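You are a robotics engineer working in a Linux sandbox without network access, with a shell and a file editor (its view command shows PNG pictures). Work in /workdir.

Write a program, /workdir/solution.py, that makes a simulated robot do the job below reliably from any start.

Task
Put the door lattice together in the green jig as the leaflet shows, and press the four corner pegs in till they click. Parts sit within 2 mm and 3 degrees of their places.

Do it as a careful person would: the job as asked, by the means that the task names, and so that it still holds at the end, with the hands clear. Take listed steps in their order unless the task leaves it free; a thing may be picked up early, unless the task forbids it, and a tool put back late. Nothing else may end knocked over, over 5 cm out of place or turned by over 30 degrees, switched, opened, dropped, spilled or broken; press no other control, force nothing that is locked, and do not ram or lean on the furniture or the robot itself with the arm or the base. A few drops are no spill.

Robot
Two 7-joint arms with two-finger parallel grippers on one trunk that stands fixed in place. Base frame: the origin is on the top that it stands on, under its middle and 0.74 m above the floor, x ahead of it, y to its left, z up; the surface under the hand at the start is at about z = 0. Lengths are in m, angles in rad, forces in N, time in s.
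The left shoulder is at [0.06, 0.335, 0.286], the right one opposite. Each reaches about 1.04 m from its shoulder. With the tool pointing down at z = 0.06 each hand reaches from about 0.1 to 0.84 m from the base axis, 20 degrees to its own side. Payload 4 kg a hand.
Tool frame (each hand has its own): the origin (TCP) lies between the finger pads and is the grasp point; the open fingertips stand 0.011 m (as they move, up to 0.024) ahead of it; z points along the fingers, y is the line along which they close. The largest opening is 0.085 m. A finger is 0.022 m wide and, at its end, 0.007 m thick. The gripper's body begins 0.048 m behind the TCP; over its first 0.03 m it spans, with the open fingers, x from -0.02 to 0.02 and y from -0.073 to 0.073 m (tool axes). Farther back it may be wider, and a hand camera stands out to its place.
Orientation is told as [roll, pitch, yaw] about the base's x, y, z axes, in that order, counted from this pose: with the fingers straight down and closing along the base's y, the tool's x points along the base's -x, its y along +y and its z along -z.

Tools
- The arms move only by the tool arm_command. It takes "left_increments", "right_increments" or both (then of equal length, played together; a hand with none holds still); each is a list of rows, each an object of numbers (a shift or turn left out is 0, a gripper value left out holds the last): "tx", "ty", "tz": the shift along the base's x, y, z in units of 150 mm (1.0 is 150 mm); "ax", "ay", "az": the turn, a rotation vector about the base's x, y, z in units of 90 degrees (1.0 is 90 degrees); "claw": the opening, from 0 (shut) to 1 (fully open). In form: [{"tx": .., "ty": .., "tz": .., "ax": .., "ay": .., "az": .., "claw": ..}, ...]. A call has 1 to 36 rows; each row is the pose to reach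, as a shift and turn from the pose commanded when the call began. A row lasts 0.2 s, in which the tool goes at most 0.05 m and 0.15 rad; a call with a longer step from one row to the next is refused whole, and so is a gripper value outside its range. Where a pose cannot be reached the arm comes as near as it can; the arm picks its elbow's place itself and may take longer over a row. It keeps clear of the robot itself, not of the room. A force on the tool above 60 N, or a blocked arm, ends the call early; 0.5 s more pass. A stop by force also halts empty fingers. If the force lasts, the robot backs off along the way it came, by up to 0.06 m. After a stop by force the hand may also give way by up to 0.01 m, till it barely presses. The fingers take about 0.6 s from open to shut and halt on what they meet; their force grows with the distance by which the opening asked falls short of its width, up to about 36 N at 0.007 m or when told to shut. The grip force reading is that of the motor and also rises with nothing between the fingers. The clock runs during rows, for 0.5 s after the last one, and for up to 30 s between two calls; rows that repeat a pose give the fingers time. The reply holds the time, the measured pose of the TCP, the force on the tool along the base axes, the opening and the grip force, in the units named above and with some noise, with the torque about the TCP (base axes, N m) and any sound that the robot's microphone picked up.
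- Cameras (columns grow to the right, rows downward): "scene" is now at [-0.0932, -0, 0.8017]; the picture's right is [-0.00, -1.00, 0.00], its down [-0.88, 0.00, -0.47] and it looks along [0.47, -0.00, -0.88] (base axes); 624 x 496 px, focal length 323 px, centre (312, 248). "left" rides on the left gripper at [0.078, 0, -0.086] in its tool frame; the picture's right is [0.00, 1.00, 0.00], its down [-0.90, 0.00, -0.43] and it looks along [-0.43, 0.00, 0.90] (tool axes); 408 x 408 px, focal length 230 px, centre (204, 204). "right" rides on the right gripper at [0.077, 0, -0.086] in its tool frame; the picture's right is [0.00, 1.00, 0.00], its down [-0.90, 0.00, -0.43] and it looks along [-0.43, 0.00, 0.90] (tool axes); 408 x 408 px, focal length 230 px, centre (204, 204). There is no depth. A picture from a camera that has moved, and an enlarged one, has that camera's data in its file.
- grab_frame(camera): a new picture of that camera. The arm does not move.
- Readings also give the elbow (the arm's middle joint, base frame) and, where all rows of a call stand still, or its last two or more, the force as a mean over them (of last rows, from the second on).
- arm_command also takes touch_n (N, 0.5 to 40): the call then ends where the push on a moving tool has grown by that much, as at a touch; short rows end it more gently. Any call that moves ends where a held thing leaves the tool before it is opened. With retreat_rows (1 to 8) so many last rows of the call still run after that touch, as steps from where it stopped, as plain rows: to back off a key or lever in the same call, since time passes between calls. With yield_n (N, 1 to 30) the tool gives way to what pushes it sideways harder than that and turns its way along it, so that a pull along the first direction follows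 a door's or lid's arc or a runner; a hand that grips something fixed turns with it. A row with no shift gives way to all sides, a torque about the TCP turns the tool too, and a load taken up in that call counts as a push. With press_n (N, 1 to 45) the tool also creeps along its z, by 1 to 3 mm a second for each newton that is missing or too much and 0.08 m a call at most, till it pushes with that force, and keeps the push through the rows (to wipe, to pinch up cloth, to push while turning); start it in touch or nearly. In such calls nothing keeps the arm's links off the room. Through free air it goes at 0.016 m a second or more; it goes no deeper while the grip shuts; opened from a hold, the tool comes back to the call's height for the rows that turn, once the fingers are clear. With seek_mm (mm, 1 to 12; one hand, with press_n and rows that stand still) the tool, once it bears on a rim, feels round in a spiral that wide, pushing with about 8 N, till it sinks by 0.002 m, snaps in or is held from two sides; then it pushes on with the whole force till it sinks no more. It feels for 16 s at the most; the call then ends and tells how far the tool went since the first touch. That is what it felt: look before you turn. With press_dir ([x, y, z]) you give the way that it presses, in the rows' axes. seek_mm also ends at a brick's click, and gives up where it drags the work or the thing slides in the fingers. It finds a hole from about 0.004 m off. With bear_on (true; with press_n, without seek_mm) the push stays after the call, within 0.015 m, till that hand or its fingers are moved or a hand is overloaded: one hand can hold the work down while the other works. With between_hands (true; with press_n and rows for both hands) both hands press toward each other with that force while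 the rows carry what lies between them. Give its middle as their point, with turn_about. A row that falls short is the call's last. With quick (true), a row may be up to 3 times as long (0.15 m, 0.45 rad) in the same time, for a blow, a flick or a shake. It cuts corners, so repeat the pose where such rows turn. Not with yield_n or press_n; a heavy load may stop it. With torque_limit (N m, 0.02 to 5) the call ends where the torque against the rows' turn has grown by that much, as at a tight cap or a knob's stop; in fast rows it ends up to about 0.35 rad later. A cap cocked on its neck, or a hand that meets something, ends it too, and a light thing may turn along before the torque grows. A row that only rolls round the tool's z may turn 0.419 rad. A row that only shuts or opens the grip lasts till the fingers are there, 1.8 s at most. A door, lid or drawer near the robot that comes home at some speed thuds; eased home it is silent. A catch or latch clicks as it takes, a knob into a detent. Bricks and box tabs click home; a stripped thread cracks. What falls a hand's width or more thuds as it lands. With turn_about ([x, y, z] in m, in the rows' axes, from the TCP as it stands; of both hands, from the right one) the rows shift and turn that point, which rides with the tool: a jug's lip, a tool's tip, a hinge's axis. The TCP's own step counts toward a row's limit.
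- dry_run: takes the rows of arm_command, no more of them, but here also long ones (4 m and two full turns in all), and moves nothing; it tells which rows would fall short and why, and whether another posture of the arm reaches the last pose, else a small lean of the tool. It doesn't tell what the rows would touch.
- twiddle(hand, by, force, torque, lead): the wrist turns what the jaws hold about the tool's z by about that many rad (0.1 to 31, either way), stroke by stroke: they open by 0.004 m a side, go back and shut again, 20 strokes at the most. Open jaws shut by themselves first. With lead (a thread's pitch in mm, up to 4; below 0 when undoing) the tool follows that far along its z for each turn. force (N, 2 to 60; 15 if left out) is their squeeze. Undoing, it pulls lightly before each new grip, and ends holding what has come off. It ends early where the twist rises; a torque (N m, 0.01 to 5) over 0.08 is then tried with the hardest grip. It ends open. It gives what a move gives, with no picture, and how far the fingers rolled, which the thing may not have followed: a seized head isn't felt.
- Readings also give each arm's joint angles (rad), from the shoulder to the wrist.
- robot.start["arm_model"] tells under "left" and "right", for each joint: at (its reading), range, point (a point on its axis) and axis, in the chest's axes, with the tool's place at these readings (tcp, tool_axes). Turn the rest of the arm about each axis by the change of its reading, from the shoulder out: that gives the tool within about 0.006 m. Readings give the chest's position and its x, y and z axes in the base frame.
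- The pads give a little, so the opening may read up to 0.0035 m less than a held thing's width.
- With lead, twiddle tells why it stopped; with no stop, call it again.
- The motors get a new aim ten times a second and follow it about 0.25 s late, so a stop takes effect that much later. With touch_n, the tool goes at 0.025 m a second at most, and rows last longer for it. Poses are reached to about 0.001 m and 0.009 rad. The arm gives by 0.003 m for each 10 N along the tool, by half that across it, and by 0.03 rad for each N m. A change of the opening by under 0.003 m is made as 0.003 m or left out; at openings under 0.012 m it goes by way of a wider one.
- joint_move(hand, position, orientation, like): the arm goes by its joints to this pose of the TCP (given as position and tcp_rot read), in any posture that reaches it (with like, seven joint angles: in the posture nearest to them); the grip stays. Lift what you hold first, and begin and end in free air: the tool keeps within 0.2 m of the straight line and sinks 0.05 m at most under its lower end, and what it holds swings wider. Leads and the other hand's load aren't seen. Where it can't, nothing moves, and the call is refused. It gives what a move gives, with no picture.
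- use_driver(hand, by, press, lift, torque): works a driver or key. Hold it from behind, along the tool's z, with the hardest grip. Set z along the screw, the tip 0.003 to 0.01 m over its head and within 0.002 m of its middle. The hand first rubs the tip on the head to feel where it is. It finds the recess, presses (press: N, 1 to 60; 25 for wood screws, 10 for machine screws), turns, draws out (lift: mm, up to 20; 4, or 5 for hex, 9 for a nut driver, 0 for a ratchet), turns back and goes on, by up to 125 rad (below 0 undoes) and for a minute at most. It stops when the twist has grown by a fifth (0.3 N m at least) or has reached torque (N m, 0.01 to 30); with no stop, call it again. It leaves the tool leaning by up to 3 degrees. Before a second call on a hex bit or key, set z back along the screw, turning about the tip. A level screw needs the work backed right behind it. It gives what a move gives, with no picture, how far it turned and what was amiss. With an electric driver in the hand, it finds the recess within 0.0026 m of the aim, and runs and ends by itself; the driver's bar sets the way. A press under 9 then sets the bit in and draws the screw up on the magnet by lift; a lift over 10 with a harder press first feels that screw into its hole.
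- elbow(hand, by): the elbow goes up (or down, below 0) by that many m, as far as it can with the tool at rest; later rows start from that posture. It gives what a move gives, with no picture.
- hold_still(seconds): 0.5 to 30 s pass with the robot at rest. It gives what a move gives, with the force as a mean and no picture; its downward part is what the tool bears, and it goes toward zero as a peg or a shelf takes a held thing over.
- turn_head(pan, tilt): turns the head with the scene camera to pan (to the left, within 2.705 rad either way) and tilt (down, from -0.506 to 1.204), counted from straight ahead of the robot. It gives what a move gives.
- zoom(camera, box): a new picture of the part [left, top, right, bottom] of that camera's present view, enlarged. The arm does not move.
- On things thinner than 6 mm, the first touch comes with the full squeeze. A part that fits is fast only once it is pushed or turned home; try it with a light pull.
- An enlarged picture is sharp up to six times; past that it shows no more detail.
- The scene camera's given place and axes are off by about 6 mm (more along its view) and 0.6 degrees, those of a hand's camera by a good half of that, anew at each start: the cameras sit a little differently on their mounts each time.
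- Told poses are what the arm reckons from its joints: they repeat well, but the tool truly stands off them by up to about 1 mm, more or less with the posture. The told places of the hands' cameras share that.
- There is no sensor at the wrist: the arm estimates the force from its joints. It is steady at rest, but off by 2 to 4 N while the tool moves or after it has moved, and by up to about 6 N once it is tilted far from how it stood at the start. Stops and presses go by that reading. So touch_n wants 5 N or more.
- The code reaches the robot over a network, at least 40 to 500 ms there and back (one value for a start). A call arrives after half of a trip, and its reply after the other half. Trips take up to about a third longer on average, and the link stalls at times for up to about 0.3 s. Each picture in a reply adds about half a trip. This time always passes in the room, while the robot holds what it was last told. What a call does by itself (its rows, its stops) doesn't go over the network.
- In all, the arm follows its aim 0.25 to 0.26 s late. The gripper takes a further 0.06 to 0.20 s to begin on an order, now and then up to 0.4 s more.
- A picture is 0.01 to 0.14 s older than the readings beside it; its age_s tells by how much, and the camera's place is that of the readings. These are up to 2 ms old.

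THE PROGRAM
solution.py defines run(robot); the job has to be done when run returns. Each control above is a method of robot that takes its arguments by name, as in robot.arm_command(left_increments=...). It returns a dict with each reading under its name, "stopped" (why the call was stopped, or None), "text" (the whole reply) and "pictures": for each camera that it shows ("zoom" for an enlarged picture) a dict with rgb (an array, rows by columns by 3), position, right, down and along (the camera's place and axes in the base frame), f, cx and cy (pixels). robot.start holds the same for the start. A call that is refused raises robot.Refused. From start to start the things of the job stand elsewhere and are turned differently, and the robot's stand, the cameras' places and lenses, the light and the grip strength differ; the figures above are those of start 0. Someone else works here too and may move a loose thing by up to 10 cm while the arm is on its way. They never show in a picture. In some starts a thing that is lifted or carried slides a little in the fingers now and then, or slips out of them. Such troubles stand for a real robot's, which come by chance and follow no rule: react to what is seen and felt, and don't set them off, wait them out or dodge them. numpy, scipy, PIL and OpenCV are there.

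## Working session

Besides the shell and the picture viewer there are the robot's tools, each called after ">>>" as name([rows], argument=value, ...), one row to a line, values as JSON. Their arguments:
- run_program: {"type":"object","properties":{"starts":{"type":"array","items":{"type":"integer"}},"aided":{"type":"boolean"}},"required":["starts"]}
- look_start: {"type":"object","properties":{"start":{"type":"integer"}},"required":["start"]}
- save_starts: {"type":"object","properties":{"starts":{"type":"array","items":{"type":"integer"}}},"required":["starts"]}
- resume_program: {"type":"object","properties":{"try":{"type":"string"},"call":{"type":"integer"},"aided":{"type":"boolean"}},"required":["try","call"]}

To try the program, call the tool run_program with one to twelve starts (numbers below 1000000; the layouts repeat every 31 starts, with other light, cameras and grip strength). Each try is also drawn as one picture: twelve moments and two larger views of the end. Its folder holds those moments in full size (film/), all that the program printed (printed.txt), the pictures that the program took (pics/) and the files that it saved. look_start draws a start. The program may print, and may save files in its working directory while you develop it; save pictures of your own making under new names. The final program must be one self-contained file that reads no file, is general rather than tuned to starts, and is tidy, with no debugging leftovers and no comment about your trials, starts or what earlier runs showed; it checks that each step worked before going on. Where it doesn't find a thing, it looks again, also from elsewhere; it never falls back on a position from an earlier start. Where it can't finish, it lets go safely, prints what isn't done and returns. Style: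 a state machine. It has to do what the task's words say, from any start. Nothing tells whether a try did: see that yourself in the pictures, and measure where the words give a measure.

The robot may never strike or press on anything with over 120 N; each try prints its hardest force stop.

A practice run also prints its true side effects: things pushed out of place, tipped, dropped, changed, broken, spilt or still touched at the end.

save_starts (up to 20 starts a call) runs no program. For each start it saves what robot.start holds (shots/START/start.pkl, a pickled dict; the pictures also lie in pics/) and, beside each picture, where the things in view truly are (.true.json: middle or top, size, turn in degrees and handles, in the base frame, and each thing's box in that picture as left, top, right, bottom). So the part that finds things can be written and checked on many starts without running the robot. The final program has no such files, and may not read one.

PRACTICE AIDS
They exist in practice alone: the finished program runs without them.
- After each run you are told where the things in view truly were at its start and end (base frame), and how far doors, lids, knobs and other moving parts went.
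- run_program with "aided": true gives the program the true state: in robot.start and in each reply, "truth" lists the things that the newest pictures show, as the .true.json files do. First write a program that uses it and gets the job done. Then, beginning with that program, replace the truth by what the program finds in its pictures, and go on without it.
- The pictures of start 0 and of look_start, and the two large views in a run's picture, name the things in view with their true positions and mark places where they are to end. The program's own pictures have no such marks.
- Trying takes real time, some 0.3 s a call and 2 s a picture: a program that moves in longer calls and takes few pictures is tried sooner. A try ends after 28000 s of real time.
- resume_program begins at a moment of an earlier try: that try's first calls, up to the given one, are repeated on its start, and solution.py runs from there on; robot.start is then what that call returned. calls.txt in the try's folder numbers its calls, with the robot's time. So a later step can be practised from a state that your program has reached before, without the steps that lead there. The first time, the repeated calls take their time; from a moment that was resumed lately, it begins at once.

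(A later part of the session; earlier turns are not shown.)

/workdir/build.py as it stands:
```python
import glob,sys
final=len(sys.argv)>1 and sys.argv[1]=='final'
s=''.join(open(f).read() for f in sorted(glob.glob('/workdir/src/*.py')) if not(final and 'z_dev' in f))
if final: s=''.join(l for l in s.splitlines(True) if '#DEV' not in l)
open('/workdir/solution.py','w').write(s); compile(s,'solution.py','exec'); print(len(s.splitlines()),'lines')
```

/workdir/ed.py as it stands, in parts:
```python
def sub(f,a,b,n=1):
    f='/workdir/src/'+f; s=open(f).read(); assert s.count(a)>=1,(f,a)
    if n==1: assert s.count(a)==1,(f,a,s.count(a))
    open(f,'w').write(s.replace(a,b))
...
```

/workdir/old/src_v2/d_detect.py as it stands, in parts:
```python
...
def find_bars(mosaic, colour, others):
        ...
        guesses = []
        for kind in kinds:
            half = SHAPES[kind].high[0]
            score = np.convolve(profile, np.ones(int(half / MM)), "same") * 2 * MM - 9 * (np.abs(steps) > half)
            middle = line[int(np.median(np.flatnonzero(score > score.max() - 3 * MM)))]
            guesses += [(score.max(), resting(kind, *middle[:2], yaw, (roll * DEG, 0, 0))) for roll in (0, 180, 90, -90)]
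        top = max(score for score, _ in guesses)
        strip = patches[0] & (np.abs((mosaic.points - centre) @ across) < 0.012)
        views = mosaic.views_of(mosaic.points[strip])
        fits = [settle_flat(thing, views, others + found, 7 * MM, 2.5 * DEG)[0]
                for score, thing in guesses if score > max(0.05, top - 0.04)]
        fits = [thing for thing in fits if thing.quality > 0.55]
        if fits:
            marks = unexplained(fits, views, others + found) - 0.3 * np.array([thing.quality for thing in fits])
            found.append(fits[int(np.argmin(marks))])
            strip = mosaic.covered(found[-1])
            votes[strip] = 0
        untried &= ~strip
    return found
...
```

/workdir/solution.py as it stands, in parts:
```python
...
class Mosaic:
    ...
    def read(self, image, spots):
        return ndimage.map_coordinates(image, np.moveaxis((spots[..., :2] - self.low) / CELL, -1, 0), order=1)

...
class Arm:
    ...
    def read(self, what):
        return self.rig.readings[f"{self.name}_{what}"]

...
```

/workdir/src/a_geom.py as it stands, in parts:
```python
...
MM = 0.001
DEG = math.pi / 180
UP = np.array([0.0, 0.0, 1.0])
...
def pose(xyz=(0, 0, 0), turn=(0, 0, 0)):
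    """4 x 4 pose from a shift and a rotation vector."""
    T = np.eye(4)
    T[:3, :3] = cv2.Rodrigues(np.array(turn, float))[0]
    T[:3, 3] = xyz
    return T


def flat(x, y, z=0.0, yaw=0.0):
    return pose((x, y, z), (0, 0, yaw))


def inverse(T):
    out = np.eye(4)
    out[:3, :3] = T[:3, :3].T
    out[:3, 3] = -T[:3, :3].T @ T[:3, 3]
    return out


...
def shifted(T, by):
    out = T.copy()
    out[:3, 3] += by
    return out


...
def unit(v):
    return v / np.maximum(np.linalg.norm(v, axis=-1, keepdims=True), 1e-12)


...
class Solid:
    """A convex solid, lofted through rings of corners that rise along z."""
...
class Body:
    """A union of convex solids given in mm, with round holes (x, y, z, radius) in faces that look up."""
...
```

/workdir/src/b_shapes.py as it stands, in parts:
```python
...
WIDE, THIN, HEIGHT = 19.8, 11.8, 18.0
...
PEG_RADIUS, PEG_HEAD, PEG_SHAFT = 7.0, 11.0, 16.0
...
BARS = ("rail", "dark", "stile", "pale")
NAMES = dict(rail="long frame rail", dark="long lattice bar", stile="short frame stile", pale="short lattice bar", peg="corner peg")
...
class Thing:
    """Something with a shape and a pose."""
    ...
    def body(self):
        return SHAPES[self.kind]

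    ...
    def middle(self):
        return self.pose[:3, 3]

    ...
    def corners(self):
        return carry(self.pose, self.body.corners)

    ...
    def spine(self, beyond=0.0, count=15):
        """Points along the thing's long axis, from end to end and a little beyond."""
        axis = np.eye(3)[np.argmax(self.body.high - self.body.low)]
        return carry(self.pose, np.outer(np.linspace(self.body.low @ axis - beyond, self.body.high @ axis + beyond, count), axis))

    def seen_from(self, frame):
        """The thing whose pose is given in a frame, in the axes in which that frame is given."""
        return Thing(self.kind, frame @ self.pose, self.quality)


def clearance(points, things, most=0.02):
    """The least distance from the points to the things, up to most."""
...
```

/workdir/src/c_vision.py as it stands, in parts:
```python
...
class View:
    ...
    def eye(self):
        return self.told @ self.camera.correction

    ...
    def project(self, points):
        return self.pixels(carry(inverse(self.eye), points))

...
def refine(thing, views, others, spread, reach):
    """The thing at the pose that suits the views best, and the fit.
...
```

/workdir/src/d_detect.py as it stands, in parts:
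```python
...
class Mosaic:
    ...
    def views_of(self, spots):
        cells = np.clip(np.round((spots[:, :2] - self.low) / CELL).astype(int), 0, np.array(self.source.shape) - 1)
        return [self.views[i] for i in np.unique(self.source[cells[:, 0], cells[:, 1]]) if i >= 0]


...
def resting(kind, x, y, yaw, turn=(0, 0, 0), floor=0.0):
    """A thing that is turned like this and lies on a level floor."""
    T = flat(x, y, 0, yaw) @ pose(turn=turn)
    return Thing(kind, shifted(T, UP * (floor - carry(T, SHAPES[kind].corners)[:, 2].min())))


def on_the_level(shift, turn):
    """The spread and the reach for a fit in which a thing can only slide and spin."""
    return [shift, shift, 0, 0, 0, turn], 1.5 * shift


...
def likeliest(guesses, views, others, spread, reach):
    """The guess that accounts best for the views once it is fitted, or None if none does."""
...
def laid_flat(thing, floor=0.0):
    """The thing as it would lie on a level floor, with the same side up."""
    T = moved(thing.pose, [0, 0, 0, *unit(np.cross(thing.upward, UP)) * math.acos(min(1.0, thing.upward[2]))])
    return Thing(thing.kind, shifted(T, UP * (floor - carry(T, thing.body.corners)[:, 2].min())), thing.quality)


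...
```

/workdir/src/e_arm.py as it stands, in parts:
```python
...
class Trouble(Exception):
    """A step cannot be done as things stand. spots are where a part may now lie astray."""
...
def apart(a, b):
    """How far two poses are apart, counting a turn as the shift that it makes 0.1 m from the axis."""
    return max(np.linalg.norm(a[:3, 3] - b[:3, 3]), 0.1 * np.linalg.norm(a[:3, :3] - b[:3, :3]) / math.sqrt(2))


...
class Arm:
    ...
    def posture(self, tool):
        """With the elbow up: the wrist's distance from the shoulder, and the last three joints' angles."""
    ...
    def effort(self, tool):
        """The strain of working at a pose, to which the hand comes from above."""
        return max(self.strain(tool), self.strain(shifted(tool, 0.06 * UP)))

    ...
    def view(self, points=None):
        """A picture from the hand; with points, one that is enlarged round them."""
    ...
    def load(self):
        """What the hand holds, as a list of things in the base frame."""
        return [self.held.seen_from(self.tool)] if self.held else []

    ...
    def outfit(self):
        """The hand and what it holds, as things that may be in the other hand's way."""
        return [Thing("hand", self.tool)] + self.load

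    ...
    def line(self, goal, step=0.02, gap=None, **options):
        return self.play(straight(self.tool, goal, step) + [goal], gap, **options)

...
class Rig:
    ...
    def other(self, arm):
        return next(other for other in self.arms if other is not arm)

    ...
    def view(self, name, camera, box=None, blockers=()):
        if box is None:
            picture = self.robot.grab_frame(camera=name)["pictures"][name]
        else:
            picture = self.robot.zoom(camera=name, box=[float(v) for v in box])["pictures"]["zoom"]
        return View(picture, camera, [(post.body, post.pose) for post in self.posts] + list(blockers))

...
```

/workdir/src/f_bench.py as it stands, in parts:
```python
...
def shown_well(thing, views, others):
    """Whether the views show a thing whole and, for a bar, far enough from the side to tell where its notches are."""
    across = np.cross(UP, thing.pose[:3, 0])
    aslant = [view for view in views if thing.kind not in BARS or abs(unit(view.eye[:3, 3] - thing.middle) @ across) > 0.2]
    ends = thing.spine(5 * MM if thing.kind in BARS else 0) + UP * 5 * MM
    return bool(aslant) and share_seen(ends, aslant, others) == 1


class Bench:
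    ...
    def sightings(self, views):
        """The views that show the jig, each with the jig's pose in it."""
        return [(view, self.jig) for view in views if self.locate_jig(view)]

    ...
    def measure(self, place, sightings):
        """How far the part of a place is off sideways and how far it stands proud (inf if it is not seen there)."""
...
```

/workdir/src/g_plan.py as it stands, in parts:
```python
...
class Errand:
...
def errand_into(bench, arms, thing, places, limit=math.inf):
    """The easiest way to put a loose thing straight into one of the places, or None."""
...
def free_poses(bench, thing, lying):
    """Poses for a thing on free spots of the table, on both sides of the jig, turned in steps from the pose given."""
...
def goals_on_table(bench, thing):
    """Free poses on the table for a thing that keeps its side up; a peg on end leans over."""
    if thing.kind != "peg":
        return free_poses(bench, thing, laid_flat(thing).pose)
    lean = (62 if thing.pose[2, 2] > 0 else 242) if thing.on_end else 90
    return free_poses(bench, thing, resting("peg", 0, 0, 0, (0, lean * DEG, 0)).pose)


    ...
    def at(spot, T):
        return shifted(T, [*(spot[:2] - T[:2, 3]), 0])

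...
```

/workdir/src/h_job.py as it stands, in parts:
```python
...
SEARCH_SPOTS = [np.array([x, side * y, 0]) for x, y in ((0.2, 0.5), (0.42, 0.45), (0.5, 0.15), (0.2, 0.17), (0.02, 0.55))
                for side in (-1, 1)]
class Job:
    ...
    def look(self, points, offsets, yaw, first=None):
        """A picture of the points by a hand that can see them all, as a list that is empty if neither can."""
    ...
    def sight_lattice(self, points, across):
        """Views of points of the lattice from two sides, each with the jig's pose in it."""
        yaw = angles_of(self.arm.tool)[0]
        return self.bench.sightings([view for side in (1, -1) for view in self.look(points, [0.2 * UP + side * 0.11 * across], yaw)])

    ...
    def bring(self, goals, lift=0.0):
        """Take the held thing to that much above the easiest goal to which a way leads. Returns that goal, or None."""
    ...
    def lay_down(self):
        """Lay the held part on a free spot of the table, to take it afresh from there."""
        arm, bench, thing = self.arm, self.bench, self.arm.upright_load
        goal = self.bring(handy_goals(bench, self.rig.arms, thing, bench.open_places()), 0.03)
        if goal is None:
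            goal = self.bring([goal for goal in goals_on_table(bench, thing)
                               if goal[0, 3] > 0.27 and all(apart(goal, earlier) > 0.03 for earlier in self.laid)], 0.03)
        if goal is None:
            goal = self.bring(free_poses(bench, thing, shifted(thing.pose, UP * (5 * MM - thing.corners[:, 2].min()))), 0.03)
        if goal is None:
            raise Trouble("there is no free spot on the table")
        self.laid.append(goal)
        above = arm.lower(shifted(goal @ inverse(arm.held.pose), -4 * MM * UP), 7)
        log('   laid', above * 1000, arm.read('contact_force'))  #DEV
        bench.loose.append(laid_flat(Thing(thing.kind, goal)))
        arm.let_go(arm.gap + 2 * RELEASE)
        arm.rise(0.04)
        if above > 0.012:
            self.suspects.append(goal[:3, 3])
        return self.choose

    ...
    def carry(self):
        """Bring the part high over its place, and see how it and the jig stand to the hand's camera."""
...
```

```bash
cd /workdir && cat src/d_detect.py
```

```text
# ---------------------------------------------------------------- finding things

AREA_LOW, AREA_HIGH, CELL = np.array([-0.06, -0.70]), np.array([0.66, 0.70]), 1.5 * MM
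FAMILIES = {"red": ("rail", "stile", "dark"), "pale": ("pale",)}


def in_area(points):
    return ((points[..., :2] > AREA_LOW) & (points[..., :2] < AREA_HIGH)).all(axis=-1)


def jig_things(at):
    return [Thing("plate", at), Thing("cradles", at)]


def learn_table_colour(views):
    """Take a camera's colour balance from the commonest colour on the table."""
    colours = []
    for view in views:
        uv = view.grid(6)
        spots = view.on_level(uv, 0).reshape(-1, 3)
        keep = (spots[:, 0] > 0.1) & (spots[:, 0] < 0.55) & (np.abs(spots[:, 1]) < 0.6) & ~view.hidden(spots)
        colours.append(view.sample(cv2.blur(view.rgb, (3, 3)), uv).reshape(-1, 3)[keep])
    colours, guess = np.vstack(colours), Camera().table_colour
    for width in (0.12, 0.08, 0.05, 0.05):
        red, yellow, _ = tones(colours, guess)
        near = (np.abs(red) < 0.7 * width) & (np.abs(yellow) < width)
        if near.sum() > 50:
            guess = np.median(colours[near], axis=0)
    views[0].camera.table_colour = guess


class Mosaic:
    """The table from above, put together from views: for each cell the view that sees it best."""

    def __init__(self, views, level, known):
        self.views = views
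        edge = np.vstack([v.on_level(v.size * np.array([[0, 0], [0, 1], [1, 0], [1, 1.0]]), level) for v in views])
        low, high = np.maximum(edge.min(axis=0)[:2], AREA_LOW), np.minimum(edge.max(axis=0)[:2], AREA_HIGH)
        x, y = np.meshgrid(*(np.arange(a, max(b, a + 2 * CELL), CELL) for a, b in zip(low, high)), indexing="ij")
        self.low, self.points = low, np.dstack([x, y, np.full_like(x, level)])
        self.source, sharpest = np.full(x.shape, -1), np.zeros(x.shape)
        for index, view in enumerate(views):
            seen = view.shows(view.project(self.points), 1)
            coarse = self.points[::2, ::2]
            free = seen[::2, ::2].copy()
            free[free] = ~view.hidden(coarse[free], known)
            seen &= np.repeat(np.repeat(free, 2, axis=0), 2, axis=1)[:x.shape[0], :x.shape[1]]
            sharpness = seen * view.f / np.linalg.norm(self.points - view.eye[:3, 3], axis=2) ** 2
            self.source[sharpness > sharpest] = index
            sharpest = np.maximum(sharpness, sharpest)

    def paint(self, image_of):
        out = np.zeros(self.source.shape, np.float32)
        for index, view in enumerate(self.views):
            mine = self.source == index
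            out[mine] = view.sample(image_of(view), view.project(self.points))[mine]
        return out

    def votes(self, colour):
        """1 where a material is seen, -1 where another is, 0 where nothing can be seen."""
        return (2 * self.paint(lambda view: view.evidence(colour)) - 1) * (self.source >= 0)

    def read(self, image, spots):
        return ndimage.map_coordinates(image, np.moveaxis((spots[..., :2] - self.low) / CELL, -1, 0), order=1)

    def covered(self, thing, margin=2):
        """The cells in which a thing is seen."""
        out, into = np.zeros(self.source.shape, bool), inverse(thing.pose)
        near = np.linalg.norm(self.points - thing.middle, axis=2) < np.linalg.norm(thing.body.high) + 0.04
        for index, view in enumerate(self.views):
            mine = near & (self.source == index)
            out[mine] = np.isfinite(thing.body.strike(carry(into, view.eye[:3, 3]), carry(into, self.points[mine])))
        return ndimage.binary_dilation(out, iterations=margin)

    def views_of(self, spots):
        cells = np.clip(np.round((spots[:, :2] - self.low) / CELL).astype(int), 0, np.array(self.source.shape) - 1)
        return [self.views[i] for i in np.unique(self.source[cells[:, 0], cells[:, 1]]) if i >= 0]


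def blobs(mask, least_area):
    labels, count = ndimage.label(mask)
    sizes = np.bincount(labels.ravel(), minlength=count + 1)
    return [labels == k for k in np.argsort(-sizes) if k and sizes[k] * CELL ** 2 >= least_area]


def oblong(points):
    """Middle, yaw of the long side, and the two side lengths of the least rectangle round the points."""
    middle, sides, angle = cv2.minAreaRect((points[:, :2] / MM).astype(np.float32))
    return np.array(middle) * MM, angle * DEG + (math.pi / 2) * (sides[1] > sides[0]), max(sides) * MM, min(sides) * MM


def find_jig(views):
    """The jig's pose, with its x toward the robot's left, or None."""
    mosaic = Mosaic(views, PLATE_TOP * MM, [])
    for blob in blobs(ndimage.binary_opening(mosaic.votes("green") > 0, iterations=3), 0.02):
        middle, yaw, length, width = oblong(mosaic.points[blob])
        if abs(length - 0.316) < 0.03 and abs(width - 0.244) < 0.03:
            return flat(*middle, 0, math.pi / 2 + wrap(yaw - math.pi / 2, math.pi))
    return None


def find_leaflet(views, jig):
    """The leaflet, placed by its lower edge, or None."""
    mosaic = Mosaic(views, 0.0, jig_things(jig))
    white = (mosaic.paint(lambda v: v.tones[..., 2]) > 0.3) & (mosaic.paint(lambda v: v.tones[..., 1]) < -0.03)
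    for blob in blobs(ndimage.binary_closing(white, iterations=2) & (mosaic.points[..., 0] > jig[0, 3]), 0.008):
        columns = np.flatnonzero(blob.any(axis=0))
        front = mosaic.points[blob.argmax(axis=0)[columns], columns]
        inner = front[len(front) // 4:-len(front) // 4]
        slope, offset = np.polyfit(inner[:, 1], inner[:, 0], 1)
        edge = front[np.abs(front[:, 0] - slope * front[:, 1] - offset) < 0.008]
        if len(edge) and np.ptp(edge[:, 1]) > 0.3:
            y = (edge[:, 1].min() + edge[:, 1].max()) / 2
            return Thing("leaflet", flat(slope * y + offset, y, 0, -math.atan(slope)))
    return None


def resting(kind, x, y, yaw, turn=(0, 0, 0), floor=0.0):
    """A thing that is turned like this and lies on a level floor."""
    T = flat(x, y, 0, yaw) @ pose(turn=turn)
    return Thing(kind, shifted(T, UP * (floor - carry(T, SHAPES[kind].corners)[:, 2].min())))


def on_the_level(shift, turn):
    """The spread and the reach for a fit in which a thing can only slide and spin."""
    return [shift, shift, 0, 0, 0, turn], 1.5 * shift


def follow(thing, views, others):
    """Fit a thing that is thought to lie about where it was last seen."""
    return refine(thing, views, others, *on_the_level(4 * MM, (15 if thing.kind == "peg" else 2) * DEG))


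def unexplained(candidates, views, others):
    """For each candidate, the share of the colours' variance round them that its faces do not account for."""
    left, total = np.zeros(len(candidates)), 1e-9
    for view in views:
        mask = np.zeros(view.size[::-1], np.uint8)
        for thing in candidates:
            cv2.fillConvexPoly(mask, cv2.convexHull(np.clip(view.project(thing.corners), -5000, 5000).astype(np.int32)), 1)
        rows, columns = np.nonzero(cv2.dilate(mask, np.ones((5, 5), np.uint8)))
        pick = slice(None, None, 1 + len(rows) // 6000)
        rows, columns = rows[pick], columns[pick]
        spots = view.on_level(np.stack([columns, rows], axis=1) + 0.5, candidates[0].middle[2])
        free = ~view.hidden(spots, others)
        if free.sum() < 20:
            continue
        spots, eye = spots[free], view.eye[:3, 3]
        colours = view.tones[rows[free], columns[free]] * [3, 2, 1]
        total += colours.var(axis=0).sum() * len(colours)
        for index, thing in enumerate(candidates):
            into = inverse(thing.pose)
            hit = thing.body.strike(carry(into, eye), carry(into, spots))
            level = (eye + np.minimum(hit, 9)[:, None] * (spots - eye)) @ thing.upward
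            face = np.isfinite(hit) * (1 + (level > (thing.corners @ thing.upward).max() - 0.8 * MM))
            left[index] += sum(colours[face == k].var(axis=0).sum() * (face == k).sum() for k in np.unique(face))
    return left / total


def likeliest(guesses, views, others, spread, reach):
    """The guess that accounts best for the views once it is fitted, or None if none does."""
    fits = [refine(thing, views, others, spread, reach)[0] for thing in guesses]
    fits = [thing for thing in fits if thing.quality > (0.6 if thing.kind == "peg" else 0.55)]
    if not fits:
        return None
    marks = unexplained(fits, views, others) - 0.4 * np.array([thing.quality for thing in fits])
    log('   likeliest', *['%s %.2f' % (desc(t), m) for m, t in sorted(zip(marks, fits), key=lambda p: p[0])[:4]]) if spread[2] else 0  #DEV
    return fits[int(np.argmin(marks))]


def bar_guesses(colour, centre, along, votes_at, rolls=4):
    """Bars on a line, rolled in so many ways, whose lengths suit the votes for their colour along it."""
    steps = np.arange(-0.36, 0.36, 2 * MM)
    line, across = centre + steps[:, None] * along, unit(np.cross(UP, along))
    profile = np.mean([votes_at(line + k * MM * across) for k in (-3, 0, 3)], axis=0)
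    guesses = []
    for kind in FAMILIES[colour]:
        half = SHAPES[kind].high[0]
        score = np.convolve(profile, np.ones(int(half / MM)), "same") * 2 * MM - 9 * (np.abs(steps) > half)
        T = pose(line[int(np.median(np.flatnonzero(score > score.max() - 3 * MM)))])
        T[:3, :3] = np.stack([along, across, np.cross(along, across)], axis=1)
        guesses += [(score.max(), Thing(kind, T @ pose(turn=(k * 2 * math.pi / rolls, 0, 0)))) for k in range(rolls)]
    top = max(score for score, _ in guesses)
    return [thing for score, thing in guesses if score > max(0.05, top - 0.04)]


def peg_guesses(head, floor):
    """Pegs with their heads about at a spot, lying any way round or standing on their heads."""
    return [resting("peg", *(head[:2] - 5 * MM * flat(0, 0, 0, yaw)[:2, 0]), yaw, (0, math.pi / 2, 0), floor)
            for yaw in np.arange(8) * 45 * DEG] + [resting("peg", *head[:2], 0, (math.pi, 0, 0), floor)]


def laid_flat(thing, floor=0.0):
    """The thing as it would lie on a level floor, with the same side up."""
    T = moved(thing.pose, [0, 0, 0, *unit(np.cross(thing.upward, UP)) * math.acos(min(1.0, thing.upward[2]))])
    return Thing(thing.kind, shifted(T, UP * (floor - carry(T, thing.body.corners)[:, 2].min())), thing.quality)


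def best_line(points):
    """A point on the narrow strip that holds most of the points, and the strip's yaw."""
    best = (-1, None, None)
    for yaw in np.arange(0, 180, 1.5) * DEG:
        across = points[:, :2] @ [-math.sin(yaw), math.cos(yaw)]
        counts = ndimage.gaussian_filter1d(np.bincount(((across - across.min()) / MM).astype(int)).astype(float), 5,
                                           mode="constant")
        if counts.max() > best[0]:
            best = (counts.max(), np.abs(across - across.min() - (counts.argmax() + 0.5) * MM) < 0.009, yaw)
    return points[best[1]].mean(axis=0), best[2]


def find_bars(mosaic, colour, others):
    """The bars of one family of colours that lie flat on the table."""
    votes, found = mosaic.votes(colour), []
    untried = ndimage.binary_opening(ndimage.binary_closing(votes > 0, iterations=2), iterations=2)
    for _ in range(16):
        patches = blobs(untried, 600 * MM ** 2)
        if not patches:
            break
        centre, yaw = best_line(mosaic.points[patches[0]])
        along, across = flat(0, 0, 0, yaw)[:3, :2].T
        guesses = map(laid_flat, bar_guesses(colour, centre, along, lambda line: mosaic.read(votes, line)))
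        strip = patches[0] & (np.abs((mosaic.points - centre) @ across) < 0.012)
        bar = likeliest(guesses, mosaic.views_of(mosaic.points[strip]), others + found, *on_the_level(7 * MM, 2.5 * DEG))
        if bar:
            found.append(bar)
            strip = mosaic.covered(bar)
            votes[strip] = 0
        untried &= ~strip
    return found


def find_block(mosaic, others):
    brown = (mosaic.votes("brown") > 0) & (mosaic.paint(lambda v: v.tones[..., 2]) < 0.2)
    for blob in blobs(ndimage.binary_opening(brown, iterations=8), 0.003):
        middle, yaw, _, _ = oblong(mosaic.points[blob])
        block, _ = refine(resting("block", *middle, yaw), mosaic.views_of(mosaic.points[blob]), others, *on_the_level(0.01, 4 * DEG))
        if block.quality > 0.5:
            return [block]
    return []


def find_pegs(mosaic, others):
    """The pegs on the table."""
    mask, found = mosaic.votes("pale") > 0, []
    for thing in others:
        if thing.body.colour in ("pale", "brown"):
            mask &= ~mosaic.covered(thing, 1)
    for blob in blobs(ndimage.binary_opening(ndimage.binary_closing(mask)), 70 * MM ** 2)[:14]:
        depth = ndimage.distance_transform_edt(blob)
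        if depth.max() * CELL < 3.5 * MM or blob.sum() * CELL ** 2 > 900 * MM ** 2:
            continue
        head, views = mosaic.points[depth > 0.8 * depth.max()].mean(axis=0), mosaic.views_of(mosaic.points[blob])
        if peg := likeliest(peg_guesses(head, 0.0), views, others + found, *on_the_level(4 * MM, 25 * DEG)):
            found.append(peg)
    return found


def find_loose(views, known):
    """Everything loose that the views show on the table."""
    mosaic = Mosaic(views, HEIGHT / 2 * MM, known)
    found = find_block(mosaic, known)
    for colour in ("red", "pale"):
        found += find_bars(Mosaic(views, HEIGHT / 2 * MM, known + found), colour, known + found)
    return [thing for thing in found + find_pegs(mosaic, known + found) if in_area(thing.middle)]


def novelty(view, colour, known):
    """A picture of where a colour is seen that no known thing accounts for."""
    rows, columns = np.nonzero(view.evidence(colour) > 0.5)
    alike = [thing for thing in known if thing.body.colour in (colour, "brown", None) or thing.kind in FAMILIES[colour]]
    coloured, explained = np.zeros((2, *view.size[::-1]), bool)
    coloured[rows, columns] = True
    explained[rows, columns] = view.hidden(view.on_level(np.stack([columns, rows], axis=1) + 0.5, -5 * MM), alike)
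    return ndimage.binary_opening(coloured & ~ndimage.binary_dilation(explained, iterations=2)).astype(np.float32)


def look_up(view, image, points):
    """The picture's values at points in space; 0 outside of it."""
    uv = view.project(points)
    columns, rows = np.clip(uv, 0, view.size - 1).astype(int).T
    return image[rows, columns] * view.shows(uv)


def consent(views, colour, points, known):
    """From -1 to 1: how far the views that can see each point agree that it has a colour."""
    seen = np.array([view.shows(view.project(points)) & ~view.hidden(points, known) for view in views])
    votes = np.array([2 * look_up(view, view.evidence(colour), points) - 1 for view in views])
    return (votes * seen).sum(axis=0) / np.maximum(seen.sum(axis=0), 2)


def fullest_rod(points):
    """The points that lie in the one straight rod, about as thick as a bar, that holds the most of them."""
    pairs = points[np.random.default_rng(0).integers(len(points), size=(200, 2))]
    rods = [np.linalg.norm(np.cross(points - a, unit(b - a)), axis=1) < 0.014
            for a, b in pairs if np.linalg.norm(b - a) > 0.06 and abs(unit(b - a)[2]) < 0.4]
    return max(rods, key=np.sum, default=np.zeros(len(points), bool))


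def buried(thing, others):
    """Whether much of a thing would lie inside other things, where it cannot be."""
    points = np.vstack([thing.spine(-3 * MM) + side * 3 * MM * thing.upward for side in (-1, 1)])
    return np.mean([clearance(point[None], others) < -1.5 * MM for point in points]) > 0.3


def find_astray(views, spot, known):
    """The parts round a spot that are not known, however and on whatever they lie, from views from several sides."""
    step, found = 3 * MM, []
    axes = [np.arange(at - 0.25, at + 0.25, step) for at in spot[:2]] + [np.arange(step, 0.07, step)]
    grid = np.stack(np.meshgrid(*axes, indexing="ij"), axis=-1)
    grid_points = grid.reshape(-1, 3)

    def filled(colour):
        mask = sum(look_up(view, novelty(view, colour, known + found), grid_points) for view in views) >= 2
        mask &= in_area(grid_points)
        mask[mask] = consent(views, colour, grid_points[mask], known + found) > 0.45
        return mask.reshape(grid.shape[:3])

    def accept(thing):
        good = thing is not None and thing.quality > 0.62 and not buried(thing, known + found)
        if good:
            found.append(thing if thing.aloft else laid_flat(thing))
        return good

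    for colour in FAMILIES:
        points = grid[filled(colour)]
        for _ in range(3):
            rod = fullest_rod(points) if len(points) else []
            log('   rod', colour, len(points), np.sum(rod))  #DEV
            if np.sum(rod) < 100:
                break
            centre = points[rod].mean(axis=0)
            along = np.linalg.svd(points[rod] - centre, full_matrices=False)[2][0]
            guesses = bar_guesses(colour, centre, along, lambda line: consent(views, colour, line, known + found), 12)
            if accept(likeliest(guesses, views, known + found, [6 * MM, 4 * MM, 6 * MM, 0.2, 0.05, 0.03], 9 * MM)):
                points = grid[filled(colour)]
            points = points[np.linalg.norm(np.cross(points - centre, along), axis=1) > 0.018]
    labels, _ = ndimage.label(filled("pale"))
    sizes = np.bincount(labels.ravel())
    for label in [k for k in np.argsort(-sizes) if k and 15 < sizes[k] < 600][:6]:
        head = grid[labels == label].mean(axis=0)
        log('   lump', sizes[label], head * 1000)  #DEV
        guesses = peg_guesses(head, max(0.0, head[2] - PEG_RADIUS * MM))
        accept(likeliest(guesses, views, known + found, [4 * MM, 4 * MM, 5 * MM, 0.1, 0.1, 0.4], 7 * MM))
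    return found


def calibrate(views, jig, others=(), hold_jig=False):
    """Correct the mounting of the views' camera from the jig. Returns the jig's pose and the fit."""
    camera = views[0].camera
    before = camera.correction
    spread = [5 * MM] * 3 + [0.01] * 3 + ([FIXED] * 4 if hold_jig else [0.02, 0.02, 0.5 * MM, 0.05])

    def jig_at(values):
        return moved(jig, [*values[6:9], 0, 0, values[9]])

    def placer(view):
        return lambda values: inverse(view.told @ before @ pose(values[:3], values[3:6])) @ jig_at(values)

    plate, posts = jig_things(jig)
    sights = [Sight(view, plate.body, placer(view), [posts, *others]) for view in views]
    sights += [Sight(view, posts.body, placer(view), list(others)) for view in views]
    result = fit(sights, spread, np.array([20, 12, 6, 3, 1.5, 1]) * MM)
    camera.correction = before @ pose(result.values[:3], result.values[3:6])
    return jig_at(result.values), result
```

```bash
cd /workdir && cp -r src old/src_before_tidy && python3 build.py final && cp solution.py /tmp/final.py && python3 build.py && python3 - <<'E'
import ast,re,collections
s=open('/tmp/final.py').read(); t=ast.parse(s)
words=collections.Counter(re.findall(r'[A-Za-z_]\w*',s))
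for n in ast.walk(t):
    if isinstance(n,(ast.FunctionDef,ast.ClassDef)) and words[n.name]<2: print('unused def',n.name)
    if isinstance(n,ast.Attribute) and words[n.attr]<2 and isinstance(n.ctx,ast.Store): print('unused attr',n.attr)
for n in t.body:
    if isinstance(n,ast.Assign):
        for x in ast.walk(n):
            if isinstance(x,ast.Name) and isinstance(x.ctx,ast.Store) and words[x.id]<2: print('unused const',x.id)
    if isinstance(n,(ast.Import,ast.ImportFrom)):
        for a in n.names:
            if words[a.asname or a.name]<2: print('unused import',a.name)
for f in ast.walk(t):
    if isinstance(f,ast.FunctionDef):
        st={x.id for x in ast.walk(f) if isinstance(x,ast.Name) and isinstance(x.ctx,ast.Store)}|{a.arg for a in f.args.args}
        ld={x.id for x in ast.walk(f) if isinstance(x,ast.Name) and isinstance(x.ctx,ast.Load)}
        u=st-ld-{'_','self'}
        if u: print('unused local',f.name,u)
import builtins
allst={x.id for x in ast.walk(t) if isinstance(x,ast.Name) and isinstance(x.ctx,ast.Store)}|{n.name for n in ast.walk(t) if isinstance(n,(ast.FunctionDef,ast.ClassDef))}|{a.arg for a in ast.walk(t) if isinstance(a,ast.arg)}|{(a.asname or a.name) for n in ast.walk(t) if isinstance(n,(ast.Import,ast.ImportFrom)) for a in n.names}|{'trouble'}
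print('undefined',{x.id for x in ast.walk(t) if isinstance(x,ast.Name) and isinstance(x.ctx,ast.Load)}-allst-set(dir(builtins)))
print(collections.Counter(len(l)//5*5 for l in s.splitlines() if len(l)>115))
E
grep -n '.\{121,\}' src/[a-h]*.py | grep -v '#DEV' | wc -l;  grep -n '.\{121,\}' src/[a-h]*.py | grep -v '#DEV'
```

```text
2175 lines
2281 lines
undefined set()
Counter({115: 34, 120: 30, 130: 9, 125: 7, 140: 1, 135: 1})
43
src/b_shapes.py:37:    spans = [((-22, 22), (-45, 45), (-80, -48)), ((-38, 38), (-45, 45), (-84, -80)), ((-53, 53), (-53, 53), (-150, -84))]
src/b_shapes.py:62:    "leaflet": Body([Solid([[(x + lean, y, z) for x, y in ((-4, -215), (200 - lean, -215), (200 - lean, 215), (-4, 215))]
src/b_shapes.py:69:NAMES = dict(rail="long frame rail", dark="long lattice bar", stile="short frame stile", pale="short lattice bar", peg="corner peg")
src/b_shapes.py:116:        return carry(self.pose, np.outer(np.linspace(self.body.low @ axis - beyond, self.body.high @ axis + beyond, count), axis))
src/c_vision.py:87:        weight, total = (cv2.GaussianBlur(cv2.resize(a.astype(np.float32), small, interpolation=cv2.INTER_AREA), (0, 0), 6)
src/c_vision.py:222:        response = ndimage.gaussian_filter1d(ndimage.maximum_filter1d(outline.response, width, axis=1), width / 2, axis=1)
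src/d_detect.py:142:            cv2.fillConvexPoly(mask, cv2.convexHull(np.clip(view.project(thing.corners), -5000, 5000).astype(np.int32)), 1)
src/d_detect.py:225:        bar = likeliest(guesses, mosaic.views_of(mosaic.points[strip]), others + found, *on_the_level(7 * MM, 2.5 * DEG))
src/d_detect.py:238:        block, _ = refine(resting("block", *middle, yaw), mosaic.views_of(mosaic.points[blob]), others, *on_the_level(0.01, 4 * DEG))
src/e_arm.py:141:                    (2.0 - abs(swing)) / 0.8, (most_twist - abs(twist)) / 0.6, (1.3 - inward) / 0.4, (from_twin - 0.2) / 0.1)
src/e_arm.py:224:                raise Trouble(f"a {NAMES[last_seen[0].kind]} slipped out of the fingers", [thing.middle for thing in last_seen])
src/e_arm.py:257:        """Go down to a pose till the hand meets that force (None: the arm's own limit). Returns how far it stays above."""
src/e_arm.py:297:        self.clicks += any(line.startswith("heard") and ("snap" in line or "click" in line) for line in reply["text"].split("\n"))
src/f_bench.py:12:    aslant = [view for view in views if thing.kind not in BARS or abs(unit(view.eye[:3, 3] - thing.middle) @ across) > 0.2]
src/f_bench.py:54:        """Follow the loose things that the views show, and forget those that have gone. Returns those that are there."""
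src/f_bench.py:74:        return [thing for thing in self.loose if thing in tracked or (thing in found and shown_well(thing, views, fixed))]
src/f_bench.py:99:        return min((part for part in self.filled if part.kind == "stile"), key=lambda part: abs(part.middle[0] - place.middle[0]))
src/g_plan.py:65:        for tilt, aside, cost in ((-22.5, 0, 0.0), (-19, 0, 0.3), (-26, 0, 0.3), (0, 0, 0.0), (15, 0, 0.3), (60, -6, 0.2),
src/g_plan.py:69:        for (tilt, aside), askew in itertools.product(((0, 0), (0, 7), (0, -7), (24, -6), (-24, 6)), (0, 12, -12, 24, -24)):
src/g_plan.py:84:    options = [(arm.effort(tool) + 0.05 * abs(arm.posture(tool)[3] - twist), tool, goal) for tool, goal in tools if tool[2, 2] < -0.2]
src/g_plan.py:158:            poses = (flat(*spot, 0, yaw) @ lying for spot in sorted(spots, key=lambda spot: math.dist(spot, home))[:220])
src/g_plan.py:159:            goals += itertools.islice((T for T in poses if clearance(Thing(thing.kind, T).spine(), others, 0.06) > room), 1)
src/g_plan.py:177:    return [goal for goal in goals_on_table(bench, thing) if errand_into(rest, arms, laid_flat(Thing(thing.kind, goal)), places, 2.0)]
src/g_plan.py:192:        goal = pose((x, bench.jig[1, 3] + side * 0.23, height), (-giver.side * 45 * DEG, 0, 0)) @ flat(0, 0, 0, yaw) @ pose(turn=(roll, 0, 0))
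src/g_plan.py:228:        for vias in [[], [at(goal[:3, 3], near)], [at(start[:3, 3], far)]] + [[at(hub, near), at(hub, far)] for hub in hubs]:
src/h_job.py:8:SEARCH_SPOTS = [np.array([x, side * y, 0]) for x, y in ((0.2, 0.5), (0.42, 0.45), (0.5, 0.15), (0.2, 0.17), (0.02, 0.55))
src/h_job.py:77:        return self.bench.sightings([view for side in (1, -1) for view in self.look(points, [0.2 * UP + side * 0.11 * across], yaw)])
src/h_job.py:100:        """Whether the held peg has turned in the fingers by more than the limit; it is then taken to sit as it is seen."""
src/h_job.py:107:        guesses = [Thing("peg", start @ head @ pose(turn=(0, tilt, 0)) @ inverse(head)) for tilt in np.arange(-4, 5) / 4]
src/h_job.py:120:        spread = [MM, 1.5 * MM, MM, 0.01, 0.04, 0.01] if start.kind == "peg" else [4 * MM, 1.5 * MM, 0.4 * MM, 0.005, 0.005, 0.015]
src/h_job.py:130:        """Choose the hand that can best set its shut fingertips, or their lower edge, on a point. Returns its pose there."""
src/h_job.py:134:            options.append((arm.effort(tool) + abs(turn) / 200 + abs(tilt) / 15 + 0.7 * (arm is not self.arm), arm, tool))
src/h_job.py:141:        return [part.middle + UP * PEG_HEAD * MM] if part.kind == "peg" else part.spine(-0.044, 2) + UP * HEIGHT / 2 * MM
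src/h_job.py:144:        """Press a part with the shut fingertips, with one force after the other; after a click, once more to seat it."""
src/h_job.py:238:            self.searches = [(spot, False) for spot in SEARCH_SPOTS] + [(spot, True) for spot in [self.bench.jig[:3, 3]] + SEARCH_SPOTS]
src/h_job.py:272:            self.suspects = [other for other in self.suspects if not self.confirmed and math.dist(other[:2], spot[:2]) > 0.08]
src/h_job.py:278:        """Errands, each with the state that follows the grip, that bring a part in: straight, or by way of the table."""
src/h_job.py:335:            bar = min(bars, key=lambda bar: (bar.kind == "pale", clearance(stray.corners, [bar.seen_from(bench.jig)], 1.0)))
src/h_job.py:402:        bar, result = refine(giver.load[0], [view], giver.outfit[:1], [5 * MM, 2 * MM, 2 * MM, 0.01, 0.04, 0.04], 9 * MM)
src/h_job.py:420:                               if goal[0, 3] > 0.27 and all(apart(goal, earlier) > 0.03 for earlier in self.laid)], 0.03)
src/h_job.py:422:            goal = self.bring(free_poses(bench, thing, shifted(thing.pose, UP * (5 * MM - thing.corners[:, 2].min()))), 0.03)
src/h_job.py:477:        aside, proud = self.bench.measure(place, self.sight_lattice(placed.spine(0.01), np.cross(UP, placed.pose[:3, 0])))
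src/h_job.py:520:        """How far the peg is off its hole and how far it stands proud, seen from the hand over it or else from two sides."""
```

```bash
cd /workdir && cat > e1.py <<'E'
from ed import sub
B,C,D,E_,F,G,H='b_shapes.py','c_vision.py','d_detect.py','e_arm.py','f_bench.py','g_plan.py','h_job.py'
sub(B,'''    spans = [((-22, 22), (-45, 45), (-80, -48)), ((-38, 38), (-45, 45), (-84, -80)), ((-53, 53), (-53, 53), (-150, -84))]
''','''    spans = [((-22, 22), (-45, 45), (-80, -48)),
             ((-38, 38), (-45, 45), (-84, -80)),
             ((-53, 53), (-53, 53), (-150, -84))]
''')
sub(B,'''    "leaflet": Body([Solid([[(x + lean, y, z) for x, y in ((-4, -215), (200 - lean, -215), (200 - lean, 215), (-4, 215))]
                            for z, lean in ((0, 0), (255, 165))])]),
''','''    "leaflet": Body([Solid([[(front, -215, z), (200, -215, z), (200, 215, z), (front, 215, z)]
                            for z, front in ((0, -4), (255, 161))])]),
''')
sub(B,'''NAMES = dict(rail="long frame rail", dark="long lattice bar", stile="short frame stile", pale="short lattice bar", peg="corner peg")
''','''NAMES = dict(rail="long frame rail", dark="long lattice bar", stile="short frame stile", pale="short lattice bar",
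             peg="corner peg")
''')
sub(B,'''        return carry(self.pose, np.outer(np.linspace(self.body.low @ axis - beyond, self.body.high @ axis + beyond, count), axis))
''','''        along = np.linspace(self.body.low @ axis - beyond, self.body.high @ axis + beyond, count)
        return carry(self.pose, np.outer(along, axis))
''')
sub(C,'''        weight, total = (cv2.GaussianBlur(cv2.resize(a.astype(np.float32), small, interpolation=cv2.INTER_AREA), (0, 0), 6)
                         for a in (table, table * light))
''','''        shrunk = (cv2.resize(a.astype(np.float32), small, interpolation=cv2.INTER_AREA) for a in (table, table * light))
        weight, total = (cv2.GaussianBlur(a, (0, 0), 6) for a in shrunk)
''')
sub(C,'''        response = ndimage.gaussian_filter1d(ndimage.maximum_filter1d(outline.response, width, axis=1), width / 2, axis=1)
        response = np.pad(response, ((0, 0), (1, 1)))
''','''        response = ndimage.maximum_filter1d(outline.response, width, axis=1)
        response = np.pad(ndimage.gaussian_filter1d(response, width / 2, axis=1), ((0, 0), (1, 1)))
''')
sub(D,'''            cv2.fillConvexPoly(mask, cv2.convexHull(np.clip(view.project(thing.corners), -5000, 5000).astype(np.int32)), 1)
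''','''            corners = np.clip(view.project(thing.corners), -5000, 5000).astype(np.int32)
            cv2.fillConvexPoly(mask, cv2.convexHull(corners), 1)
''')
sub(D,'''        bar = likeliest(guesses, mosaic.views_of(mosaic.points[strip]), others + found, *on_the_level(7 * MM, 2.5 * DEG))
''','''        views = mosaic.views_of(mosaic.points[strip])
        bar = likeliest(guesses, views, others + found, *on_the_level(7 * MM, 2.5 * DEG))
''')
sub(D,'''        block, _ = refine(resting("block", *middle, yaw), mosaic.views_of(mosaic.points[blob]), others, *on_the_level(0.01, 4 * DEG))
''','''        views = mosaic.views_of(mosaic.points[blob])
        block, _ = refine(resting("block", *middle, yaw), views, others, *on_the_level(0.01, 4 * DEG))
''')
sub(E_,'''                    (2.0 - abs(swing)) / 0.8, (most_twist - abs(twist)) / 0.6, (1.3 - inward) / 0.4, (from_twin - 0.2) / 0.1)
''','''                    (2.0 - abs(swing)) / 0.8, (most_twist - abs(twist)) / 0.6, (1.3 - inward) / 0.4,
                    (from_twin - 0.2) / 0.1)
''')
sub(E_,'''                raise Trouble(f"a {NAMES[last_seen[0].kind]} slipped out of the fingers", [thing.middle for thing in last_seen])
''','''                raise Trouble(f"a {NAMES[last_seen[0].kind]} slipped out of the fingers",
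                              [thing.middle for thing in last_seen])
''')
sub(E_,'''        """Go down to a pose till the hand meets that force (None: the arm's own limit). Returns how far it stays above."""
''','''        """Go down to a pose till that force is met (None: the arm's limit). Returns how far the hand stays above."""
''')
sub(E_,'''        self.clicks += any(line.startswith("heard") and ("snap" in line or "click" in line) for line in reply["text"].split("\\n"))
''','''        sounds = [line for line in reply["text"].split("\\n") if line.startswith("heard")]
        self.clicks += any("snap" in sound or "click" in sound for sound in sounds)
''')
sub(F,'''    aslant = [view for view in views if thing.kind not in BARS or abs(unit(view.eye[:3, 3] - thing.middle) @ across) > 0.2]
''','''    aslant = [view for view in views
              if thing.kind not in BARS or abs(unit(view.eye[:3, 3] - thing.middle) @ across) > 0.2]
''')
sub(F,'''"""Follow the loose things that the views show, and forget those that have gone. Returns those that are there."""''',
 '''"""Follow the loose things that the views show, and forget those that have gone. Returns those still there."""''')
sub(F,'''        return [thing for thing in self.loose if thing in tracked or (thing in found and shown_well(thing, views, fixed))]
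''','''        return [thing for thing in self.loose
                if thing in tracked or (thing in found and shown_well(thing, views, fixed))]
''')
sub(F,'''        return min((part for part in self.filled if part.kind == "stile"), key=lambda part: abs(part.middle[0] - place.middle[0]))
''','''        stiles = [part for part in self.filled if part.kind == "stile"]
        return min(stiles, key=lambda stile: abs(stile.middle[0] - place.middle[0]))
''')
sub(G,'''        for tilt, aside, cost in ((-22.5, 0, 0.0), (-19, 0, 0.3), (-26, 0, 0.3), (0, 0, 0.0), (15, 0, 0.3), (60, -6, 0.2),
                                  (0, 7, 1.0), (0, -7, 1.0)):
''','''        for tilt, aside, cost in ((-22.5, 0, 0.0), (-19, 0, 0.3), (-26, 0, 0.3), (0, 0, 0.0), (15, 0, 0.3),
                                  (60, -6, 0.2), (0, 7, 1.0), (0, -7, 1.0)):
''')
sub(G,'''        for (tilt, aside), askew in itertools.product(((0, 0), (0, 7), (0, -7), (24, -6), (-24, 6)), (0, 12, -12, 24, -24)):
''','''        end_to_end = ((0, 0), (0, 7), (0, -7), (24, -6), (-24, 6))
        for (tilt, aside), askew in itertools.product(end_to_end, (0, 12, -12, 24, -24)):
''')
sub(G,'''    options = [(arm.effort(tool) + 0.05 * abs(arm.posture(tool)[3] - twist), tool, goal) for tool, goal in tools if tool[2, 2] < -0.2]
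''','''    options = [(arm.effort(tool) + 0.05 * abs(arm.posture(tool)[3] - twist), tool, goal)
               for tool, goal in tools if tool[2, 2] < -0.2]
''')
sub(G,'''            poses = (flat(*spot, 0, yaw) @ lying for spot in sorted(spots, key=lambda spot: math.dist(spot, home))[:220])
            goals += itertools.islice((T for T in poses if clearance(Thing(thing.kind, T).spine(), others, 0.06) > room), 1)
''','''            nearest = sorted(spots, key=lambda spot: math.dist(spot, home))[:220]
            laid = (Thing(thing.kind, flat(*spot, 0, yaw) @ lying) for spot in nearest)
            goals += itertools.islice((there.pose for there in laid if clearance(there.spine(), others, 0.06) > room), 1)
'''.replace('there','part'))
sub(G,'''    return [goal for goal in goals_on_table(bench, thing) if errand_into(rest, arms, laid_flat(Thing(thing.kind, goal)), places, 2.0)]
''','''    return [goal for goal in goals_on_table(bench, thing)
            if errand_into(rest, arms, laid_flat(Thing(thing.kind, goal)), places, 2.0)]
''')
sub(G,'''        goal = pose((x, bench.jig[1, 3] + side * 0.23, height), (-giver.side * 45 * DEG, 0, 0)) @ flat(0, 0, 0, yaw) @ pose(turn=(roll, 0, 0))
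''','''        aslant = pose((x, bench.jig[1, 3] + side * 0.23, height), (-giver.side * 45 * DEG, 0, 0))
        goal = aslant @ flat(0, 0, 0, yaw) @ pose(turn=(roll, 0, 0))
''')
sub(G,'''        for vias in [[], [at(goal[:3, 3], near)], [at(start[:3, 3], far)]] + [[at(hub, near), at(hub, far)] for hub in hubs]:
''','''        by_hubs = [[at(hub, near), at(hub, far)] for hub in hubs]
        for vias in [[], [at(goal[:3, 3], near)], [at(start[:3, 3], far)]] + by_hubs:
''')
sub(H,'''SEARCH_SPOTS = [np.array([x, side * y, 0]) for x, y in ((0.2, 0.5), (0.42, 0.45), (0.5, 0.15), (0.2, 0.17), (0.02, 0.55))
                for side in (-1, 1)]
''','''SEARCH_SPOTS = [np.array([x, side * y, 0])
                for x, y in ((0.2, 0.5), (0.42, 0.45), (0.5, 0.15), (0.2, 0.17), (0.02, 0.55)) for side in (-1, 1)]
''')
sub(H,'''        return self.bench.sightings([view for side in (1, -1) for view in self.look(points, [0.2 * UP + side * 0.11 * across], yaw)])
''','''        views = [view for side in (1, -1) for view in self.look(points, [0.2 * UP + side * 0.11 * across], yaw)]
        return self.bench.sightings(views)
''')
sub(H,'''"""Whether the held peg has turned in the fingers by more than the limit; it is then taken to sit as it is seen."""''',
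 '''"""Whether the held peg has turned in the fingers beyond the limit; it is then taken to sit as it is seen."""''')
sub(H,'''        guesses = [Thing("peg", start @ head @ pose(turn=(0, tilt, 0)) @ inverse(head)) for tilt in np.arange(-4, 5) / 4]
''','''        guesses = [Thing("peg", start @ head @ pose(turn=(0, k / 4, 0)) @ inverse(head)) for k in range(-4, 5)]
''')
sub(H,'''        spread = [MM, 1.5 * MM, MM, 0.01, 0.04, 0.01] if start.kind == "peg" else [4 * MM, 1.5 * MM, 0.4 * MM, 0.005, 0.005, 0.015]
''','''        spread = ([MM, 1.5 * MM, MM, 0.01, 0.04, 0.01] if start.kind == "peg"
                  else [4 * MM, 1.5 * MM, 0.4 * MM, 0.005, 0.005, 0.015])
''')
sub(H,'''"""Choose the hand that can best set its shut fingertips, or their lower edge, on a point. Returns its pose there."""''',
 '''"""Choose the hand that can best set its shut fingertips, or their lower edge, on a point. Returns its pose."""''')
sub(H,'''            options.append((arm.effort(tool) + abs(turn) / 200 + abs(tilt) / 15 + 0.7 * (arm is not self.arm), arm, tool))
''','''            cost = arm.effort(tool) + abs(turn) / 200 + abs(tilt) / 15 + 0.7 * (arm is not self.arm)
            options.append((cost, arm, tool))
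''')
sub(H,'''        return [part.middle + UP * PEG_HEAD * MM] if part.kind == "peg" else part.spine(-0.044, 2) + UP * HEIGHT / 2 * MM
''','''        if part.kind == "peg":
            return [part.middle + UP * PEG_HEAD * MM]
        return part.spine(-0.044, 2) + UP * HEIGHT / 2 * MM
''')
sub(H,'''"""Press a part with the shut fingertips, with one force after the other; after a click, once more to seat it."""''',
 '''"""Press a part with the shut fingertips, with one force after the other, and once more after a click."""''')
sub(H,'''            self.searches = [(spot, False) for spot in SEARCH_SPOTS] + [(spot, True) for spot in [self.bench.jig[:3, 3]] + SEARCH_SPOTS]
''','''            self.searches = [(spot, False) for spot in SEARCH_SPOTS]
            self.searches += [(spot, True) for spot in [self.bench.jig[:3, 3]] + SEARCH_SPOTS]
''')
sub(H,'''            self.suspects = [other for other in self.suspects if not self.confirmed and math.dist(other[:2], spot[:2]) > 0.08]
''','''            elsewhere = [other for other in self.suspects if math.dist(other[:2], spot[:2]) > 0.08]
            self.suspects = [] if self.confirmed else elsewhere
''')
sub(H,'''"""Errands, each with the state that follows the grip, that bring a part in: straight, or by way of the table."""''',
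 '''"""Errands, each with the state after the grip, that bring a part in: straight, or by way of the table."""''')
sub(H,'''            bar = min(bars, key=lambda bar: (bar.kind == "pale", clearance(stray.corners, [bar.seen_from(bench.jig)], 1.0)))
''','''            bars.sort(key=lambda bar: clearance(stray.corners, [bar.seen_from(bench.jig)], 1.0))
            bar = min(bars, key=lambda bar: bar.kind == "pale")
''')
sub(H,'''        bar, result = refine(giver.load[0], [view], giver.outfit[:1], [5 * MM, 2 * MM, 2 * MM, 0.01, 0.04, 0.04], 9 * MM)
''','''        spread = [5 * MM, 2 * MM, 2 * MM, 0.01, 0.04, 0.04]
        bar, result = refine(giver.load[0], [view], giver.outfit[:1], spread, 9 * MM)
''')
sub(H,'''            goal = self.bring([goal for goal in goals_on_table(bench, thing)
                               if goal[0, 3] > 0.27 and all(apart(goal, earlier) > 0.03 for earlier in self.laid)], 0.03)
''','''            untried = [goal for goal in goals_on_table(bench, thing)
                       if goal[0, 3] > 0.27 and all(apart(goal, earlier) > 0.03 for earlier in self.laid)]
            goal = self.bring(untried, 0.03)
''')
sub(H,'''            goal = self.bring(free_poses(bench, thing, shifted(thing.pose, UP * (5 * MM - thing.corners[:, 2].min()))), 0.03)
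''','''            as_held = shifted(thing.pose, UP * (5 * MM - thing.corners[:, 2].min()))
            goal = self.bring(free_poses(bench, thing, as_held), 0.03)
''')
sub(H,'''        aside, proud = self.bench.measure(place, self.sight_lattice(placed.spine(0.01), np.cross(UP, placed.pose[:3, 0])))
''','''        sightings = self.sight_lattice(placed.spine(0.01), np.cross(UP, placed.pose[:3, 0]))
        aside, proud = self.bench.measure(place, sightings)
''')
sub(H,'''"""How far the peg is off its hole and how far it stands proud, seen from the hand over it or else from two sides."""''',
 '''"""How far the peg is off its hole and how far it stands proud, seen from over it or else from two sides."""''')
E
python3 e1.py && python3 build.py && grep -n '.\{121,\}' src/[a-h]*.py | grep -v '#DEV'; python3 - <<'E'
import numpy as np
a=[[(x + lean, y, z) for x, y in ((-4, -215), (200 - lean, -215), (200 - lean, 215), (-4, 215))] for z, lean in ((0, 0), (255, 165))]
b=[[(front, -215, z), (200, -215, z), (200, 215, z), (front, 215, z)] for z, front in ((0, -4), (255, 161))]
print(np.array_equal(a,b))
E
```

```text
2312 lines
True
```

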